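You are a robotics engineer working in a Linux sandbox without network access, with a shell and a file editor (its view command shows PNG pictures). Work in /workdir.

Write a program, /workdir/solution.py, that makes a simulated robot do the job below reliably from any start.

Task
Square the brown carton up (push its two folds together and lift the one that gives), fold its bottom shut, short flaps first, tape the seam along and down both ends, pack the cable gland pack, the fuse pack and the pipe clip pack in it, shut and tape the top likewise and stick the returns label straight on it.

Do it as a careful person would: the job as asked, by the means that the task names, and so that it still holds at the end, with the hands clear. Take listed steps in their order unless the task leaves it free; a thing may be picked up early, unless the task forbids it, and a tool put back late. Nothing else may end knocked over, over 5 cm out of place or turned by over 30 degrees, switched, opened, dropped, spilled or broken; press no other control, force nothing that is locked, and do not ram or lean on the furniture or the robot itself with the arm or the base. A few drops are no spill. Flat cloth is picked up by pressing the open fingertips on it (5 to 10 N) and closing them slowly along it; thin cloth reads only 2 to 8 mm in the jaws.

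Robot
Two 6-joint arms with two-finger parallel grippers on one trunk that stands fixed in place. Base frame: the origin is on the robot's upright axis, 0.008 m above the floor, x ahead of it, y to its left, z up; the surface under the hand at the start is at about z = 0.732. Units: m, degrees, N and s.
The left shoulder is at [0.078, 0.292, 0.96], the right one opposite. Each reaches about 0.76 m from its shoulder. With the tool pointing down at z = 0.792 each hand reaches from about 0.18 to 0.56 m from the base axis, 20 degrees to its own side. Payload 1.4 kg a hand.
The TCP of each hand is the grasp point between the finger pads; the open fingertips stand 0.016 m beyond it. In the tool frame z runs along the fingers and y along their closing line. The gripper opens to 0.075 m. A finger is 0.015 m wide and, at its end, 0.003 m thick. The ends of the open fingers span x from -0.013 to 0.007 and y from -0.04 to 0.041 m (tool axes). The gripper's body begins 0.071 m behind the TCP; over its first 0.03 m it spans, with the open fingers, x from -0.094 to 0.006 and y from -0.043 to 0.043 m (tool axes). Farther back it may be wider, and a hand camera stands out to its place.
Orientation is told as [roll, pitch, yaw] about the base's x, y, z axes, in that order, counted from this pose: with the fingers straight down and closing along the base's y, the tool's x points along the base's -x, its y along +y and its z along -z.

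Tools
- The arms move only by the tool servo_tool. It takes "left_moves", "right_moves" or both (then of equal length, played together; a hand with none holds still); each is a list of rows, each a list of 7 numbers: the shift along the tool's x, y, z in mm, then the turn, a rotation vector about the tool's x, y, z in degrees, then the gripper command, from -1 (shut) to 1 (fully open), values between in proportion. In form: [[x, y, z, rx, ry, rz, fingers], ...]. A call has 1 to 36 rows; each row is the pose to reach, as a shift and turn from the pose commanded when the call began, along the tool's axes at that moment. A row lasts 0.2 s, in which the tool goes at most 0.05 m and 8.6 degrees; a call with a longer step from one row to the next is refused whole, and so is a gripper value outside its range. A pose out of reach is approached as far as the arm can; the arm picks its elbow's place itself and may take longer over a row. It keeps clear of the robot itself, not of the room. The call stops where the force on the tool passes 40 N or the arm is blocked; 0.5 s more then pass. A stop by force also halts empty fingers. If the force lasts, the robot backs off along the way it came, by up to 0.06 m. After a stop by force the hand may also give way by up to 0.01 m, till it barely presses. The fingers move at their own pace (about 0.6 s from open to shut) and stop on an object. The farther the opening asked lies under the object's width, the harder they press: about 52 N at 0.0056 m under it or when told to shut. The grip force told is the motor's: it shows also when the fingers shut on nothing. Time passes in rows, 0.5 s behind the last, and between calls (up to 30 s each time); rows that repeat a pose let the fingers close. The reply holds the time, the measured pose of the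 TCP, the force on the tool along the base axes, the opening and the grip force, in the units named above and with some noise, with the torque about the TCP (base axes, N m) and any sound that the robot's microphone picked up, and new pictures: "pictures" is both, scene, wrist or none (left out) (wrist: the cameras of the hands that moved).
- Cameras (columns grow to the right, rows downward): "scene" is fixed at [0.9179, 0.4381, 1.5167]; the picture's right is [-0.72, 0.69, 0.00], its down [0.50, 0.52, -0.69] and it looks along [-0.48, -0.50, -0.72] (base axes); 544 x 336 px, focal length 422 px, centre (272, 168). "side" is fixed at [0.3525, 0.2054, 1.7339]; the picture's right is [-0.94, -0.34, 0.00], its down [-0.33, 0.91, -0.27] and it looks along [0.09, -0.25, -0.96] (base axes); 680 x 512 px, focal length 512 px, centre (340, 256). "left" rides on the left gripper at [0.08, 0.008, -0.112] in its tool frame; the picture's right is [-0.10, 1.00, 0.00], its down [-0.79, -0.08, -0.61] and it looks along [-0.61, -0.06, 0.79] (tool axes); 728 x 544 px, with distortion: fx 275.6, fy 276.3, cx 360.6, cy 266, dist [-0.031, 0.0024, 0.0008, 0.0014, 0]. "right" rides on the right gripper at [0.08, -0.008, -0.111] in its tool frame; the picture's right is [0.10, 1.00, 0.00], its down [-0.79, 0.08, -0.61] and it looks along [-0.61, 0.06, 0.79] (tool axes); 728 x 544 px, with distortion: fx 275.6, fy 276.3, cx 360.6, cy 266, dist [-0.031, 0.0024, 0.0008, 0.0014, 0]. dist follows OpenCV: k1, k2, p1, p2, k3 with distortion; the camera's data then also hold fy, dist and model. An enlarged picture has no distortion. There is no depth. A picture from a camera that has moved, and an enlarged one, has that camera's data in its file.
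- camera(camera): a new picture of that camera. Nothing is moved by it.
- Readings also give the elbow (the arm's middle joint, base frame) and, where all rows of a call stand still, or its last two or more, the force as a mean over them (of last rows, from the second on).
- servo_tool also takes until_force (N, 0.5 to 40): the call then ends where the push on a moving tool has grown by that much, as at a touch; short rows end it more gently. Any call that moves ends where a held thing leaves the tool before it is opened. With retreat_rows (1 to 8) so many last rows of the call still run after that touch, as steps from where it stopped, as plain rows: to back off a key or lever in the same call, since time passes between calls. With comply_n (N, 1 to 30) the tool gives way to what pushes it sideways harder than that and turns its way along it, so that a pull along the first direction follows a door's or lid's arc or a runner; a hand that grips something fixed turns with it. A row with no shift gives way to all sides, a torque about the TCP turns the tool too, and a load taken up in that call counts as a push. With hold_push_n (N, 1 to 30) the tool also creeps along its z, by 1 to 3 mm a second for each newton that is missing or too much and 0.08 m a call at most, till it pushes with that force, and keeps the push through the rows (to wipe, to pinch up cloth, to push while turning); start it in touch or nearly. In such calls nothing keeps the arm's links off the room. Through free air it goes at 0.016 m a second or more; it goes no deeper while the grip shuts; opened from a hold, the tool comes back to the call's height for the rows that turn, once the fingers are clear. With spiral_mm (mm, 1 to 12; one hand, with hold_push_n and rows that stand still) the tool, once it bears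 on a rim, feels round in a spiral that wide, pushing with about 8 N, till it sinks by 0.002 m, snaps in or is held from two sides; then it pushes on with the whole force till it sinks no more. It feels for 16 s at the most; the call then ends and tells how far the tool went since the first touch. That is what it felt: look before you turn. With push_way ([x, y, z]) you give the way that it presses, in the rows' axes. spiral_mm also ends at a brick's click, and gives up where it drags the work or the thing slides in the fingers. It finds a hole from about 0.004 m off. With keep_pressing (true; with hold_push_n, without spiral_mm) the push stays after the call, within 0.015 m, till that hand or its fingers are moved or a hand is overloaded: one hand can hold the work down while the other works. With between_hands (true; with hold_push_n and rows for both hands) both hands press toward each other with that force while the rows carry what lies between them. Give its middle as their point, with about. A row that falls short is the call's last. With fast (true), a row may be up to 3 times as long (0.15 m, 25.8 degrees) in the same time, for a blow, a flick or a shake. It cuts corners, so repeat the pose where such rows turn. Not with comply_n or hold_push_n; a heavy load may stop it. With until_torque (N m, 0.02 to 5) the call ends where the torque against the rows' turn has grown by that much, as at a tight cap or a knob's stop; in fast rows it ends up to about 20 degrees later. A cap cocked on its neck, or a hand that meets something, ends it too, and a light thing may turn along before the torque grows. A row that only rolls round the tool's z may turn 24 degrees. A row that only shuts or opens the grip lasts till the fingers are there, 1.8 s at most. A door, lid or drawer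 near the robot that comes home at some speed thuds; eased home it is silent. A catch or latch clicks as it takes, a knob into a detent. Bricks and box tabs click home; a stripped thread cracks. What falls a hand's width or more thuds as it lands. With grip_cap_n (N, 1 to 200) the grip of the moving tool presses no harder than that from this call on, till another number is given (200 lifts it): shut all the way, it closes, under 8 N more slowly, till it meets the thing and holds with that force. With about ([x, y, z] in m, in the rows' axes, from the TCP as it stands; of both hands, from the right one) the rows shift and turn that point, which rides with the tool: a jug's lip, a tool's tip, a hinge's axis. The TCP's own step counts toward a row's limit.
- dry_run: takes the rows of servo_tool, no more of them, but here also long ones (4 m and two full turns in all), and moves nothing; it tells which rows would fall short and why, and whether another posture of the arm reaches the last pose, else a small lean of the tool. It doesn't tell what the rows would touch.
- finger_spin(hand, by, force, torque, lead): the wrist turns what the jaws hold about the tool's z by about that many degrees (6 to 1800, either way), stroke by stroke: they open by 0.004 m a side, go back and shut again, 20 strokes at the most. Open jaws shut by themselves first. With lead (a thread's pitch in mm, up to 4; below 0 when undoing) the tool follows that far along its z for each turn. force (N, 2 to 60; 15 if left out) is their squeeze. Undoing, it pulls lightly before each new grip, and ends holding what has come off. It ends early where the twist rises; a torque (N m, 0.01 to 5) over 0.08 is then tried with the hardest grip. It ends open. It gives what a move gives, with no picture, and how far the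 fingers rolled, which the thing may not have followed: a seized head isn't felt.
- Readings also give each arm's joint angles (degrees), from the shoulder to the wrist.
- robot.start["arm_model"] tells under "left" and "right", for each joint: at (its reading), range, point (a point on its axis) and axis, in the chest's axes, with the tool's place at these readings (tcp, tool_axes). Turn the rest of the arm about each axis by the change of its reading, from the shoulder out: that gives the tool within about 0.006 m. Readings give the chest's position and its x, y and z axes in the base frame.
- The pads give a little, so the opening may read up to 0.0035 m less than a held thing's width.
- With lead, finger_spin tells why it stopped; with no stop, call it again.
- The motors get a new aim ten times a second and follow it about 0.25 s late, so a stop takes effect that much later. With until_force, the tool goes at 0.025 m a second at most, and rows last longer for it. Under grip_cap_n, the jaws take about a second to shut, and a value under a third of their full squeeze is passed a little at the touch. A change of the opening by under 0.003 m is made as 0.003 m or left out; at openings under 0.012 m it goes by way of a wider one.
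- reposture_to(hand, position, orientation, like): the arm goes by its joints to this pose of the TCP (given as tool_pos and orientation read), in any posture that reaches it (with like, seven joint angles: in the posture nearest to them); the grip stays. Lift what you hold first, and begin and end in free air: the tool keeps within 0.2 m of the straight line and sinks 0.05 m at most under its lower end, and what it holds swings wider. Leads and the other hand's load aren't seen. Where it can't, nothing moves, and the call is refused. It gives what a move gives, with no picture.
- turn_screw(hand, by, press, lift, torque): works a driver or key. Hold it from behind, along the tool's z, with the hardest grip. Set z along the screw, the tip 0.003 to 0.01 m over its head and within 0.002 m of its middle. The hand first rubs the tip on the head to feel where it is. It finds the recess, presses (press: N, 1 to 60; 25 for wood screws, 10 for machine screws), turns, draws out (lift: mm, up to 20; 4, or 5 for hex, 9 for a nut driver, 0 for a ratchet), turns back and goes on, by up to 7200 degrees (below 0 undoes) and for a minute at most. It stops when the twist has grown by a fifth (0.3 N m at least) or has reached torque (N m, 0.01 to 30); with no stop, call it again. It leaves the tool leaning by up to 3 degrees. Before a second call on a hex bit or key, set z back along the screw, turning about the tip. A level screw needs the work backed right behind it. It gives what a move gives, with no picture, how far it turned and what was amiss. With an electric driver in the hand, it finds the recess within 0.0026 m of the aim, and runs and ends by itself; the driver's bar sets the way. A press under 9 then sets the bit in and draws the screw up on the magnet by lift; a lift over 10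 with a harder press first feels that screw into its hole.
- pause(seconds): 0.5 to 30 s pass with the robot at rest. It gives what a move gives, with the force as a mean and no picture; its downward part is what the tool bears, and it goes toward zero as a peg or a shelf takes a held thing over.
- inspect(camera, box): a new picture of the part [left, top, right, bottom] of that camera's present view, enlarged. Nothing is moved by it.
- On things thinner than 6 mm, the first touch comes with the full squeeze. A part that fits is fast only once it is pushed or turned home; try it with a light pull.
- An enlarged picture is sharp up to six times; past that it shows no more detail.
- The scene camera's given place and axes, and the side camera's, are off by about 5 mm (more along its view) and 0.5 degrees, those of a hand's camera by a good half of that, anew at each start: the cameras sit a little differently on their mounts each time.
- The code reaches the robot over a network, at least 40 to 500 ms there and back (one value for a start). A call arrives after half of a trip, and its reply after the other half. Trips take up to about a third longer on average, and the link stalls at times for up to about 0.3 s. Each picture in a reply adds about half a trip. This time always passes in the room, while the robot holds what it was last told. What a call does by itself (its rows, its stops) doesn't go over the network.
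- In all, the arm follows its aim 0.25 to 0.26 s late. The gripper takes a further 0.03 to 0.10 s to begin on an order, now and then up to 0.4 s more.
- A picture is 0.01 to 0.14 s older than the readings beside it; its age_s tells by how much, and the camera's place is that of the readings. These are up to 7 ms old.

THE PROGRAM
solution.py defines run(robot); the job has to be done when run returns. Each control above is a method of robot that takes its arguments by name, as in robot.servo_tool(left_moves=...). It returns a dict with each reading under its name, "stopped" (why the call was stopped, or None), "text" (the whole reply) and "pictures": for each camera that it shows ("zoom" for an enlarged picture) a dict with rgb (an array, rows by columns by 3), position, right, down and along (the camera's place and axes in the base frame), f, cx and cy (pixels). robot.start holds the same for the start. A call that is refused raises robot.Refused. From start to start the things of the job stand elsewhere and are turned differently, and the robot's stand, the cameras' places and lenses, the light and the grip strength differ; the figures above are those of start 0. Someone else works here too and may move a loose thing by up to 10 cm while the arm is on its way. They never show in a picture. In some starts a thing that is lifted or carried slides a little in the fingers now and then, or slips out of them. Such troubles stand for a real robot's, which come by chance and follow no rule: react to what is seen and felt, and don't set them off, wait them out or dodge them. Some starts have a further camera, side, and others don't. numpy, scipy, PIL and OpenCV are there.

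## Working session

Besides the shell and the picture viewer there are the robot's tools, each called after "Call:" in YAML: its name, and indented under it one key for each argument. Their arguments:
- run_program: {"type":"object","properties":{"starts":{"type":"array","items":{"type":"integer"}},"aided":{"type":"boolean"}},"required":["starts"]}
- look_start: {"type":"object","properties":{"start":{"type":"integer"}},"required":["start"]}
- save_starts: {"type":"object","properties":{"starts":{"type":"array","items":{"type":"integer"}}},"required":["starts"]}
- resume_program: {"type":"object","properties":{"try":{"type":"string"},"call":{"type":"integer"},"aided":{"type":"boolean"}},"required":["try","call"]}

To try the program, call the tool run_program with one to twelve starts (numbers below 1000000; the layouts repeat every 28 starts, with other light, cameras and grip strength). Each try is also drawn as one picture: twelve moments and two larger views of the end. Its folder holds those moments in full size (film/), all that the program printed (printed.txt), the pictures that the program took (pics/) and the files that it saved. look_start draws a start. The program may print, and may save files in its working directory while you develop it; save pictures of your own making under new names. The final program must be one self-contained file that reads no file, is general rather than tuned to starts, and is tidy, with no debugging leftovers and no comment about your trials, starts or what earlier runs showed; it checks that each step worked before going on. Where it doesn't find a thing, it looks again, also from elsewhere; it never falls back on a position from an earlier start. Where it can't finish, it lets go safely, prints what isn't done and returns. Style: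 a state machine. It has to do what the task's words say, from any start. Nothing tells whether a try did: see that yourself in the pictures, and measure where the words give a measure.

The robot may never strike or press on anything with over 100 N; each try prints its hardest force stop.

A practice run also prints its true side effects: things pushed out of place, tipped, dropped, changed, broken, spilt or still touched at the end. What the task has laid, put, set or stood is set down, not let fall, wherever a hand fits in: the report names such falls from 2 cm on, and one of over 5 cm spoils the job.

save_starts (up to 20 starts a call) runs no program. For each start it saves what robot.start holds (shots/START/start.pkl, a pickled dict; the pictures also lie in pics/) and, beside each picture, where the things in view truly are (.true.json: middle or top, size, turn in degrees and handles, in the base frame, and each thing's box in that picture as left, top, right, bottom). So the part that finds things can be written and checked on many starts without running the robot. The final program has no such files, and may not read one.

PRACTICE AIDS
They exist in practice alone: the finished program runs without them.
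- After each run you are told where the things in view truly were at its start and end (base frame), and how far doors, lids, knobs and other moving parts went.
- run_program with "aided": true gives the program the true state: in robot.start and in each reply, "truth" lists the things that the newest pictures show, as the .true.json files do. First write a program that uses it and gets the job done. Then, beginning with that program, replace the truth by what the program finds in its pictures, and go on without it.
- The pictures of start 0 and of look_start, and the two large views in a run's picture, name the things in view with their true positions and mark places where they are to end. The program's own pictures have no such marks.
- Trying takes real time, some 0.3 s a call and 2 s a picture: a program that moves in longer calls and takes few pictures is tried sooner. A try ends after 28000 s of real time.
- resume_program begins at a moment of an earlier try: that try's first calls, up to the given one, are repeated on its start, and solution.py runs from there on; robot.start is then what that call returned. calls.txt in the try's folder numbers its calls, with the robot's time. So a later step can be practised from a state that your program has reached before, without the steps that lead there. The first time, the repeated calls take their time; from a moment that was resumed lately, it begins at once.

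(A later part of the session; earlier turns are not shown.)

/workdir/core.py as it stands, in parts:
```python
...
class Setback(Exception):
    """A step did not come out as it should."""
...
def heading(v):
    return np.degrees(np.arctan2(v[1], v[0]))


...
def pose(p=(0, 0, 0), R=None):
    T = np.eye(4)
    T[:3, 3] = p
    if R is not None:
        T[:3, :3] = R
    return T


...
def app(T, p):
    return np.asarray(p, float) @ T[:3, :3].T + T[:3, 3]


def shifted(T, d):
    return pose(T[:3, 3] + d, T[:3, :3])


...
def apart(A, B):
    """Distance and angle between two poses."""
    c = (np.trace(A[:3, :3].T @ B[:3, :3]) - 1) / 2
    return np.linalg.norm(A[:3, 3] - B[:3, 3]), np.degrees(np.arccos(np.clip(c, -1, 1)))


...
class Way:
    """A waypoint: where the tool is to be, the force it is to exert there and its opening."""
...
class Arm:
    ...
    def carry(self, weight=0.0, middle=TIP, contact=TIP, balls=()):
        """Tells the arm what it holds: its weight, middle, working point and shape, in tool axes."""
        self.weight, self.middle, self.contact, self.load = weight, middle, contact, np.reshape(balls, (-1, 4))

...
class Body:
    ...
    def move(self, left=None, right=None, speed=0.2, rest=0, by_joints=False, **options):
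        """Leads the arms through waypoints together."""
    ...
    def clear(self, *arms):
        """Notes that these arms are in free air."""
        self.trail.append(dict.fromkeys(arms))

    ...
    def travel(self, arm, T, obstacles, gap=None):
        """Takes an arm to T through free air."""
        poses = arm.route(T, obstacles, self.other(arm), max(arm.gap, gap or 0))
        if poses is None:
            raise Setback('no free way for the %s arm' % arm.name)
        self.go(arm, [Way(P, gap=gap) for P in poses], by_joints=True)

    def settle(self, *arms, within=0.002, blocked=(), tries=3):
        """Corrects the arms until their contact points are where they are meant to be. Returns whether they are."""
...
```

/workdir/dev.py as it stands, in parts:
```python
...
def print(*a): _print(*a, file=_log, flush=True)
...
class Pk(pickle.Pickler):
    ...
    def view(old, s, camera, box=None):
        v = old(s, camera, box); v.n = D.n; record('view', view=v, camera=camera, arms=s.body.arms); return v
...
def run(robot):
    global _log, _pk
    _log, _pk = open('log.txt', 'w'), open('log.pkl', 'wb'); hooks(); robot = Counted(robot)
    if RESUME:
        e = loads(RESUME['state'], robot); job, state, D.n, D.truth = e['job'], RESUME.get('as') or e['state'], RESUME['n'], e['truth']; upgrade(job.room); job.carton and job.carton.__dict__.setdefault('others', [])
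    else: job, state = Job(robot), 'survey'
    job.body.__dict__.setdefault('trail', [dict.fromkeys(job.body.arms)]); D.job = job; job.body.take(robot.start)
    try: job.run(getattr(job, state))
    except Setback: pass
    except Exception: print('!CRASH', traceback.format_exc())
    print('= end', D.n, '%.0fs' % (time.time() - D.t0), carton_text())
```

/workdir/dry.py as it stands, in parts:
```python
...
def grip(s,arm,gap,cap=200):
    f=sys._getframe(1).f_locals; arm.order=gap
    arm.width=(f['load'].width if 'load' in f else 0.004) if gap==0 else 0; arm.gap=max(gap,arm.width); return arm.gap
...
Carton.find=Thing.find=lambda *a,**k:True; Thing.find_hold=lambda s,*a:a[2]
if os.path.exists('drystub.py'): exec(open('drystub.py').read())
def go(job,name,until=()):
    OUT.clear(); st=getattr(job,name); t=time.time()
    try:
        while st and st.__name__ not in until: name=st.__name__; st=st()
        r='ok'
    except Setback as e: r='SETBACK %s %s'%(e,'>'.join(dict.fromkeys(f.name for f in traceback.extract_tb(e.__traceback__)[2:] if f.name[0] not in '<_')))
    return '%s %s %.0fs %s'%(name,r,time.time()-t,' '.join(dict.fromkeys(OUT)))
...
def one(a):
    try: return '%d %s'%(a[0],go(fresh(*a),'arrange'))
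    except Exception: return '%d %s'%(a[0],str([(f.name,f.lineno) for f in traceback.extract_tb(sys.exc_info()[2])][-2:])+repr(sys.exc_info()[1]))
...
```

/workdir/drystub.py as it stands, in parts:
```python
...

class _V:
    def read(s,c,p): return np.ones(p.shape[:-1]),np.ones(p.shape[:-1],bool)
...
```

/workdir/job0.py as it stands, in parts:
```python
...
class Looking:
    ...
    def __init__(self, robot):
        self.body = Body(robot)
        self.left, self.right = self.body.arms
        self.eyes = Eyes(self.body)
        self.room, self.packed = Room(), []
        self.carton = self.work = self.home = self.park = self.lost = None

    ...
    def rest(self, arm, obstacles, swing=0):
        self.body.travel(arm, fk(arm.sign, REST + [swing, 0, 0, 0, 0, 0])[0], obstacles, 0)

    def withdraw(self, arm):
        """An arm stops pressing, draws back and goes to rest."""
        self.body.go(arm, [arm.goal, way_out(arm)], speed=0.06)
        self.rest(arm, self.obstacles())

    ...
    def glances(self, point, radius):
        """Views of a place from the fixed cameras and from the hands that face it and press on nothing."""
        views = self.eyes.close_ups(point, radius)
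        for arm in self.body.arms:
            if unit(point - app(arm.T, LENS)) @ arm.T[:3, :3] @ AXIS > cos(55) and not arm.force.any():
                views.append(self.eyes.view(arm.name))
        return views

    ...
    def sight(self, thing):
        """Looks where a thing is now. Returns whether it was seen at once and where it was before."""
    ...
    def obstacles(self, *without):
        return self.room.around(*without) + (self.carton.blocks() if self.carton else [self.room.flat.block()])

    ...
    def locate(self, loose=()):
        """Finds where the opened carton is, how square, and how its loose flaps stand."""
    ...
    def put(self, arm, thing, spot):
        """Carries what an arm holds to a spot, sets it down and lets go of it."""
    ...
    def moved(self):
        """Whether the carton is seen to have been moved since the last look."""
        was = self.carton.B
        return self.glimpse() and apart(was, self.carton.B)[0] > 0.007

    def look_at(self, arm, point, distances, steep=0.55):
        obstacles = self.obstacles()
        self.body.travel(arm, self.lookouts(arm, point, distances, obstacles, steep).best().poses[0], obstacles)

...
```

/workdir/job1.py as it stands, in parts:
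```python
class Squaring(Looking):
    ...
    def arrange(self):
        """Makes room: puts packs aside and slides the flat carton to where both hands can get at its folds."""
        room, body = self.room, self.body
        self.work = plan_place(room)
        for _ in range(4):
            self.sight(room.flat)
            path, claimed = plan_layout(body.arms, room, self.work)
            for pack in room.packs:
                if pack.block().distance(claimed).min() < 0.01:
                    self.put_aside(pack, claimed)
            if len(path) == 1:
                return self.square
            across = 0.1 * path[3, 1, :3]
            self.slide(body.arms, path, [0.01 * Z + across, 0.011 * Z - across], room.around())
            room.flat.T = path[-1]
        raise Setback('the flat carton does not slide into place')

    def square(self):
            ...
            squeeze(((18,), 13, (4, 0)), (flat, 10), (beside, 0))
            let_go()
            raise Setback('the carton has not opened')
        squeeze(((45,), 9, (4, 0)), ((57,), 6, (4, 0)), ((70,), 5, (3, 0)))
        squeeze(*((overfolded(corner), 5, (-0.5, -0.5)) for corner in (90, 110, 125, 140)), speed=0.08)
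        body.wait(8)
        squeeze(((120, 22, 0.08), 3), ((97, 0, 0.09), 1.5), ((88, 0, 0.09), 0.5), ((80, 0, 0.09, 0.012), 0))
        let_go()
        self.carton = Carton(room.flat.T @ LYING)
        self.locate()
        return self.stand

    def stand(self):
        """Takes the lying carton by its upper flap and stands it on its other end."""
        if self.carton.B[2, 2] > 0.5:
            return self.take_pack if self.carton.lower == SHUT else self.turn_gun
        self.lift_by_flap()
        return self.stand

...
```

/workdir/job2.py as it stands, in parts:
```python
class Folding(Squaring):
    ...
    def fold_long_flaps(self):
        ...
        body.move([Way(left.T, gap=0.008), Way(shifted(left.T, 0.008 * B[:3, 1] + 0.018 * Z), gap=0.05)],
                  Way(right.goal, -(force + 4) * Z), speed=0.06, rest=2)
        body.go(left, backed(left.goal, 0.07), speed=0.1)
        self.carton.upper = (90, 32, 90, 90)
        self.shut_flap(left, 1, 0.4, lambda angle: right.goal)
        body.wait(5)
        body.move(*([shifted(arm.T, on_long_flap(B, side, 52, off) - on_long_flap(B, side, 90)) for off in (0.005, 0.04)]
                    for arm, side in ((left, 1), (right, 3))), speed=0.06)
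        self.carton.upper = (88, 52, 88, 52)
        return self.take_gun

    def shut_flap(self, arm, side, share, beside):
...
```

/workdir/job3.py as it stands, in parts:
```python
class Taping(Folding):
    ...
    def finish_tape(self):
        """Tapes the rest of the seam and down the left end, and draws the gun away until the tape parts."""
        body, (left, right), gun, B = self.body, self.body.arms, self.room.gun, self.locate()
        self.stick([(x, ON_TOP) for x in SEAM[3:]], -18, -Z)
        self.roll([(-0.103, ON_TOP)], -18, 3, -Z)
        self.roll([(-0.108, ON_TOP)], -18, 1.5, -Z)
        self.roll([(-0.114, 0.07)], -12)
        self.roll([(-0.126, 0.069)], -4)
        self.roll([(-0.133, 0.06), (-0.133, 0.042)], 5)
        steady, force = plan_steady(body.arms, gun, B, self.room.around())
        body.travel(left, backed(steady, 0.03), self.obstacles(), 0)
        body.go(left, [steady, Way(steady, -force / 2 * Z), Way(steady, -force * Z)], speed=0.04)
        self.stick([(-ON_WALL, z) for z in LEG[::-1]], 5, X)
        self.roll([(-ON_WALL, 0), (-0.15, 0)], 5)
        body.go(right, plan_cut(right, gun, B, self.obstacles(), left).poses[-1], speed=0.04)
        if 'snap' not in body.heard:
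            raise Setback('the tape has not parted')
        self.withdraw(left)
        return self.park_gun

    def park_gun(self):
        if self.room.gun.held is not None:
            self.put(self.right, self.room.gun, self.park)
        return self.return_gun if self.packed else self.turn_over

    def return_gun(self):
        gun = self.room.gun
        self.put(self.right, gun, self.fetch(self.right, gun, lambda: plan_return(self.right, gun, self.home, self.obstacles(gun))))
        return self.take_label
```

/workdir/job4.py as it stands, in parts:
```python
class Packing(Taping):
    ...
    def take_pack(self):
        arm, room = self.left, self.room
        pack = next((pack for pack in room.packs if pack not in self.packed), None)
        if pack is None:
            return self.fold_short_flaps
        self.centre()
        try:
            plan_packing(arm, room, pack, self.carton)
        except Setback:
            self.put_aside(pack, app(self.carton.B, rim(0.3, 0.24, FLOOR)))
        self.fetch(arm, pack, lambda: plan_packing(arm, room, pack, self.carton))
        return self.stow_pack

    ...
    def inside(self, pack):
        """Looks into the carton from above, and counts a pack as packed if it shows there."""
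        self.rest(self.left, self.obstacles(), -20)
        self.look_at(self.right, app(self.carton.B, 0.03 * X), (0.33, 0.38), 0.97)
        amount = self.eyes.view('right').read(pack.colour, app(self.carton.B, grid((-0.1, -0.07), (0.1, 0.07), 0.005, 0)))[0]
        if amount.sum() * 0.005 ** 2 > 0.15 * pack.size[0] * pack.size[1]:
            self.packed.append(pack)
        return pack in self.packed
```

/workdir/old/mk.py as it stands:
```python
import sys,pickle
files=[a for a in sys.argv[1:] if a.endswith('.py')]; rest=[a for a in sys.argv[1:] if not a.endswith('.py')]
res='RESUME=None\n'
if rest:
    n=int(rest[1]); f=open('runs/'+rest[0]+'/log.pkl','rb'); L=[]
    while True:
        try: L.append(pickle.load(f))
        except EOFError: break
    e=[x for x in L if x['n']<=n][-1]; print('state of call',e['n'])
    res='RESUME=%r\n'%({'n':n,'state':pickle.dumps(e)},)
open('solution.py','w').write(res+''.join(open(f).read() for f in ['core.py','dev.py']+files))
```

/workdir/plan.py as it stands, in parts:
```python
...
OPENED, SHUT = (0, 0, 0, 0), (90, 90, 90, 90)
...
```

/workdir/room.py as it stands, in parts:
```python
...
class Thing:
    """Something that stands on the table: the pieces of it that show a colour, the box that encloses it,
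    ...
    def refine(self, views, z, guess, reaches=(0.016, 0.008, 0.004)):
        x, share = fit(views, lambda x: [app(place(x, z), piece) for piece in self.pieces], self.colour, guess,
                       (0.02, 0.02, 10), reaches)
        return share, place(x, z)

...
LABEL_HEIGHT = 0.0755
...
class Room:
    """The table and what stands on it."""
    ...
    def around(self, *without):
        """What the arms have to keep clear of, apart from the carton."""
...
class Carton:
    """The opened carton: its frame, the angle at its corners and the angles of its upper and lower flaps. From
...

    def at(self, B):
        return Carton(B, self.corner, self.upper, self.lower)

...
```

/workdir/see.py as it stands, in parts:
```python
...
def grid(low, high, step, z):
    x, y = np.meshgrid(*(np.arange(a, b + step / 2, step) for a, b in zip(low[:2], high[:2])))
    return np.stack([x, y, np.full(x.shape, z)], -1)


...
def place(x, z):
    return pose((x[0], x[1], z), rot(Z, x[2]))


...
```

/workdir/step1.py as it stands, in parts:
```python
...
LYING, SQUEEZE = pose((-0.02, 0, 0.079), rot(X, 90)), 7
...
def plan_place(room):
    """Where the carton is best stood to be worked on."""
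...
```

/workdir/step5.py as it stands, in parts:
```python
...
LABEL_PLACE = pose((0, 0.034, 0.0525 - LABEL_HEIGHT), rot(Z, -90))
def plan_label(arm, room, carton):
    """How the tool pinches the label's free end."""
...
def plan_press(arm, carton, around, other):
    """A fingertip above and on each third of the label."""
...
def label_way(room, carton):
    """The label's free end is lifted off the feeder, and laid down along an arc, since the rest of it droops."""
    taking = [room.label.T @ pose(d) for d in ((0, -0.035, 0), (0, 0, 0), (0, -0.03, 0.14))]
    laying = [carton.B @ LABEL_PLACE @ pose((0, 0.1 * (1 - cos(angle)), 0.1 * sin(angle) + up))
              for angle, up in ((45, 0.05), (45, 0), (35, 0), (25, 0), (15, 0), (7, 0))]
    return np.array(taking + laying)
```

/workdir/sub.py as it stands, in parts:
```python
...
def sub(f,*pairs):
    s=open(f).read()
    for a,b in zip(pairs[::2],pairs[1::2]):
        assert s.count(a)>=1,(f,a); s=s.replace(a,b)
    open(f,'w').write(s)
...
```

View /workdir/v/m.png

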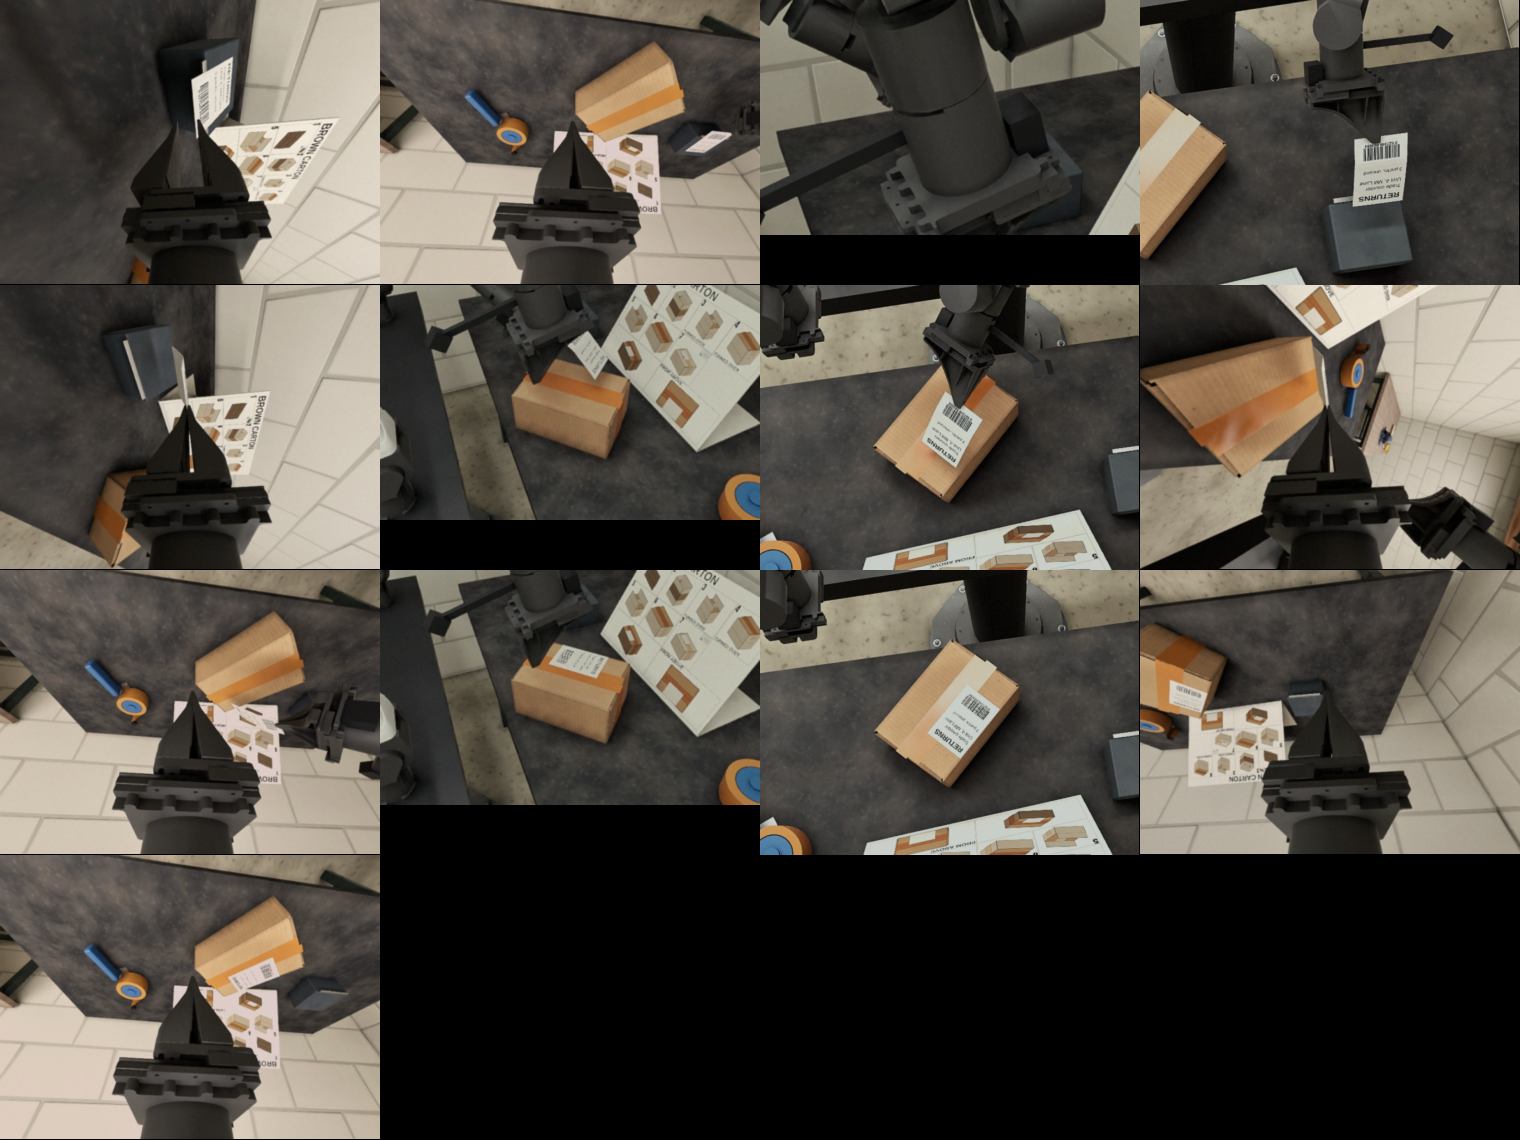

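```bash
cd /workdir && cat > job5.py <<'E'


class Labelling(Packing):
    """Sticking the label on the shut top."""

    def take_label(self):
        body, arm, room, label = self.body, self.left, self.room, self.room.label
        if label.held is not None:
            return self.lay_label
        self.rest(self.right, self.obstacles())
        if self.shows_white(self.locate() @ LABEL_PLACE):
            return self.press_label
        held = plan_label(arm, room, self.carton)
        body.travel(arm, label_way(room, self.carton)[0] @ held, self.obstacles(), 0.02)
        if not self.sight(label):
            return self.take_label
        poses = label_way(room, self.carton) @ held
        for T in poses[:2]:
            body.go(arm, T, speed=0.04)
            body.settle(arm)
        body.grip(arm, 0, 20)
        body.go(arm, poses[2], speed=0.04)
        arm.carry(balls=[(*(d * poses[2, 2, :3] + 0.016 * Z), 0.035) for d in (-0.03, -0.07)])
        body.clear(arm)
        if self.shows_white(label.T, [self.eyes.view(arm.name)]):
            arm.carry()
            raise Setback('the label has stayed on its feeder')
        label.held = held
        return self.lay_label

    def shows_white(self, T, views=None):
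        """Whether the label is seen to lie in this pose."""
        points = app(T, grid((-0.03, -0.02), (0.03, 0.05), 0.005, LABEL_HEIGHT))
        white, seen = np.sum([view.read('white', points) for view in views or self.glances(points[6, 6], 0.15)], (0, 2, 3))
        return white > 0.3 * seen

    def lay_label(self):
        body, arm, room = self.body, self.left, self.room
        body.travel(arm, label_way(room, self.carton)[3] @ room.label.held, self.obstacles())
        if self.moved():
            return self.lay_label
        poses = label_way(room, self.carton) @ room.label.held
        body.go(arm, poses[3], speed=0.06)
        body.settle(arm)
        body.go(arm, list(poses[4:]), speed=0.04)
        return self.press_label

    def press_label(self):
        """The right fingertip presses each third of the label on, and holds it while the left hand comes off the glue."""
        body, (left, right), label = self.body, self.body.arms, self.room.label
        spots = plan_press(right, self.carton, self.room.around(), left)
        body.travel(right, spots[0, 0], self.obstacles(), 0)
        for k, (above, on) in enumerate(spots):
            body.go(right, [above, on, Way(on, -7 * Z)], speed=0.04, rest=3)
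            if k == 1 and label.held is not None:
                body.go(right, Way(on, -13 * Z))
                label.held = None
                left.carry()
                body.grip(left, 0.012)
                body.go(left, shifted(left.goal, -0.05 * self.carton.B[:3, 0]), speed=0.025)
                self.withdraw(left)
            body.go(right, [on, above], speed=0.06)
        self.withdraw(right)
        return self.check_label

    def check_label(self):
        T = self.locate() @ LABEL_PLACE
        self.look_at(self.right, self.carton.B[:3, 3], (0.33, 0.38), 0.9)
        share, seen = self.room.label.refine(self.glances(self.carton.B[:3, 3], 0.2), T[2, 3], [*T[:2, 3], heading(T[:, 0])])
        self.rest(self.right, self.obstacles())
        if share < 0.4:
            raise Setback('the label is not to be seen on the carton')
        if apart(seen, T)[1] < 6:
            self.done.add('stick the label on straight')
E
cat > job9.py <<'E'


# The states in their order. A setback sends the job back to the first one of its line.
STAGES = [('survey', 'measure'), ('arrange', 'square'), ('stand',), ('turn_gun',), ('fold_short_flaps',), ('fold_long_flaps',),
          ('take_gun', 'cover', 'start_tape', 'finish_tape'), ('park_gun',), ('turn_over',), ('turn',), ('take_pack', 'stow_pack'),
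          ('return_gun',), ('take_label', 'lay_label', 'press_label', 'check_label')]
TASKS = ['square the carton', 'fold the bottom', 'tape the bottom', 'pack the cable gland pack', 'pack the fuse pack',
         'pack the pipe clip pack', 'fold the top', 'tape the top', 'put the tape gun back', 'stick the label on straight']
MOST_ENTRIES, MOST_SETBACKS = 16, 4


class Job(Labelling):
    """The state machine. Each state is a method that returns the next one."""

    def run(self, state):
        entries, setbacks = Counter(), Counter()
        while state:
            name = state.__name__
            entries[name] += 1
            try:
                if entries[name] > MOST_ENTRIES:
                    raise Setback('this step is not getting anywhere')
                state = self.enter(state)
            except (Setback, self.body.robot.Refused) as setback:
                print('%s: %s' % (name, setback))
                setbacks[name] += 1
                go_on = self.recover() and setbacks[name] < MOST_SETBACKS
                state = go_on and getattr(self, next(stage[0] for stage in STAGES if name in stage))
        left = [task for task in TASKS if task not in self.done]
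        print('Not done: %s.' % ', '.join(left) if left else 'The job is done.')

    def enter(self, state):
        return state()

    def recover(self):
        """Returns whether the hands could be brought clear."""
        for _ in range(3):
            try:
                self.come_away()
                return True
            except (Setback, self.body.robot.Refused) as setback:
                print('recover: %s' % setback)
        return False

    def come_away(self):
        """Both hands stop pressing, put back what they hold and go to rest. What they have lost is looked for."""
        body, room = self.body, self.room
        if self.work is None:
            return
        body.move(*(arm.goal for arm in body.arms))
        self.retrace()
        for thing in [room.gun] + room.packs:
            if thing.held is not None:
                self.put(self.right if thing is room.gun else self.left, thing, thing.T)
        thing, self.lost = self.lost, None
        if thing and not (thing in room.packs and self.carton and self.inside(thing)):
            self.sight(thing)

    def retrace(self):
        """The hands go back the way they came since they were last in free air. From there the empty ones go to rest."""
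        body, busy = self.body, list(self.body.arms)
        trail, body.trail = body.trail, []
        try:
            while busy and trail:
                for arm in [arm for arm in busy if trail[-1].get(arm, 0) is None]:
                    if arm.order:
                        arm.carry()
                    if not arm.weight:
                        self.rest(arm, self.obstacles())
                    busy.remove(arm)
                ways = {arm.name: way for arm, way in trail.pop().items() if arm in busy}
                if ways:
                    body.move(**ways, speed=0.08)
        finally:
            body.trail = trail
            body.clear(*(arm for arm in body.arms if arm not in busy))


def run(robot):
    job = Job(robot)
    job.run(job.survey)
E
cat > t.py <<'E'
from sub import *
sub('job0.py',"self.room, self.packed = Room(), []","self.room, self.done = Room(), set()")
sub('job1.py',"""        self.carton = Carton(room.flat.T @ LYING)
        self.locate()
""","""        self.carton = Carton(room.flat.T @ LYING)
        self.locate()
        if abs(self.carton.corner - 90) < 15:
            self.done.add('square the carton')
""","""        room, body = self.room, self.body
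        self.work = plan_place(room)
""","""        room, body = self.room, self.body
        if self.carton:
            return self.stand
        self.work = plan_place(room)
""")
sub('job2.py',"""        self.carton.upper = (88, 52, 88, 52)
""","""        self.carton.upper = (88, 52, 88, 52)
        self.done.add('fold the ' + self.carton.upper_end())
""")
sub('room.py','''    def at(self, B):''','''    def upper_end(self):
        return 'top' if self.lower == SHUT else 'bottom'

    def at(self, B):''')
sub('job1.py',"self.carton.lower == SHUT","self.carton.upper_end() == 'top'")
sub('job3.py',"""        self.withdraw(left)
        return self.park_gun
""","""        self.done.add('tape the ' + self.carton.upper_end())
        return self.park_gun
""","""        if self.room.gun.held is not None:
            self.put(""","""        if self.room.gun.held is not None:
            self.withdraw(self.left)
            self.put(""","if self.packed else","if self.carton.upper_end() == 'top' else",
"""        return self.take_label""","""        distance, angle = apart(*(T @ pose(gun.middle) for T in (gun.T, self.home)))
        if distance > 0.035 or angle > 20:
            return self.return_gun
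        self.done.add('put the tape gun back')
        return self.take_label""")
sub('job4.py',"if pack not in self.packed","if 'pack the ' + pack.name not in self.done",
"""            self.packed.append(pack)
        return pack in self.packed""","""            self.done.add('pack the ' + pack.name)
        return 'pack the ' + pack.name in self.done""")
sub('drystub.py',"class _V:","""Labelling.shows_white=lambda *a:False; Thing.refine=lambda s,v,z,g:(1,place(g,z))
class _V:""")
sub('dev.py',"job.body.__dict__.setdefault('trail'","job.__dict__.setdefault('lost', None); job.__dict__.setdefault('done', {'pack the ' + p.name for p in job.__dict__.get('packed', [])}); job.body.__dict__.setdefault('trail'")
sub('dry.py',"job.body.__dict__.setdefault('trail'","job.__dict__.setdefault('lost', None); job.__dict__.setdefault('done', {'pack the ' + p.name for p in job.__dict__.get('packed', [])}); job.body.__dict__.setdefault('trail'")
E
python3 t.py; cat da; time ./da all
```

```text
#!/bin/sh
python3 dry.py "$@" | sed 's/press_label ok [0-9]*s//; s/aside. //g; s/slide2 //; s/reach([a-z_]* r -[0-9])//g; s/SETBACK //' | tr '\n' ';' | tr -s ' ' | cut -c1-2500
0 check_label ok 8s st0:1.3 st1:1.2;1 check_label ok 7s st0:1.2 st1:1.2;2 check_label ok 8s st0:1.1 st1:1.2;3 check_label ok 8s st0:2.4 st1:1.4;4 check_label ok 7s st0:1.1 st1:1.2;5 check_label ok 7s st0:1.2 st1:1.2;6 check_label ok 6s st0:1.1 st1:1.2;7 check_label ok 8s st0:1.9 st1:1.2;8 check_label ok 10s st0:4.6 st1:1.4;9 check_label ok 6s st0:1.2 st1:1.2;10 check_label ok 6s st0:1.4 st1:1.3;11 check_label ok 6s st0:1.4 st1:1.2;12 check_label ok 7s st0:1.8 st1:1.3;13 check_label ok 8s st0:1.0 st1:1.2;14 check_label ok 7s st0:1.2 st1:1.2;15 check_label ok 6s st0:0.9 st1:1.2;16 check_label ok 7s st0:1.6 st1:1.2;17 check_label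 ok 7s st0:2.2 st1:1.2;18 check_label ok 7s st0:1.0 st1:1.2;19 check_label ok 7s st0:0.9 st1:1.3;20 check_label ok 7s st0:1.4 st1:1.2;21 check_label ok 7s st0:1.5 st1:1.2;22 check_label ok 8s st0:1.0 st1:1.2;23 check_label ok 7s st0:1.3 st1:1.2;24 check_label ok 8s st0:0.9 st1:1.2;25 check_label ok 9s st0:2.1 st1:1.2;26 check_label ok 10s st0:1.8 st1:1.5;27 take_pack the left arm cannot reach fetch>plan_packing 5s st0:1.9 st1:1.1 asidec2;31 check_label ok 8s st0:1.6 st1:1.2;55 check_label ok 7s st0:1.6 st1:1.1 asidef2 slide1;85 arrange the left arm cannot reach put_aside>fetch>plan_aside>rate_holds 1s asidec;90 check_label ok 9s st0:2.8 st1:2.1;290 check_label ok 6s st0:1.1 st1:0.8;294 arrange the left arm cannot reach put_aside>fetch>plan_aside>rate_holds 1s asidec;304 check_label ok 11s st0:1.7 st1:1.8;321 check_label ok 11s st0:2.1 st1:1.3 asidep2;323 check_label ok 9s st0:3.7 st1:1.7;
real	2m17.436s
user	4m21.703s
sys	0m1.124s
```

```bash
cd /workdir && sed -i 's/press_label ok \[0-9\]\*s\/\/;/check_label ok [0-9]*s\/\/; s\/st[01]:[012]\\.[0-9]\/\/g;/' da && cat da && python3 mk.py
```

```text
#!/bin/sh
python3 dry.py "$@" | sed 's/check_label ok [0-9]*s//; s/st[01]:[012]\.[0-9]//g; s/aside. //g; s/slide2 //; s/reach([a-z_]* r -[0-9])//g; s/SETBACK //' | tr '\n' ';' | tr -s ' ' | cut -c1-2500
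```

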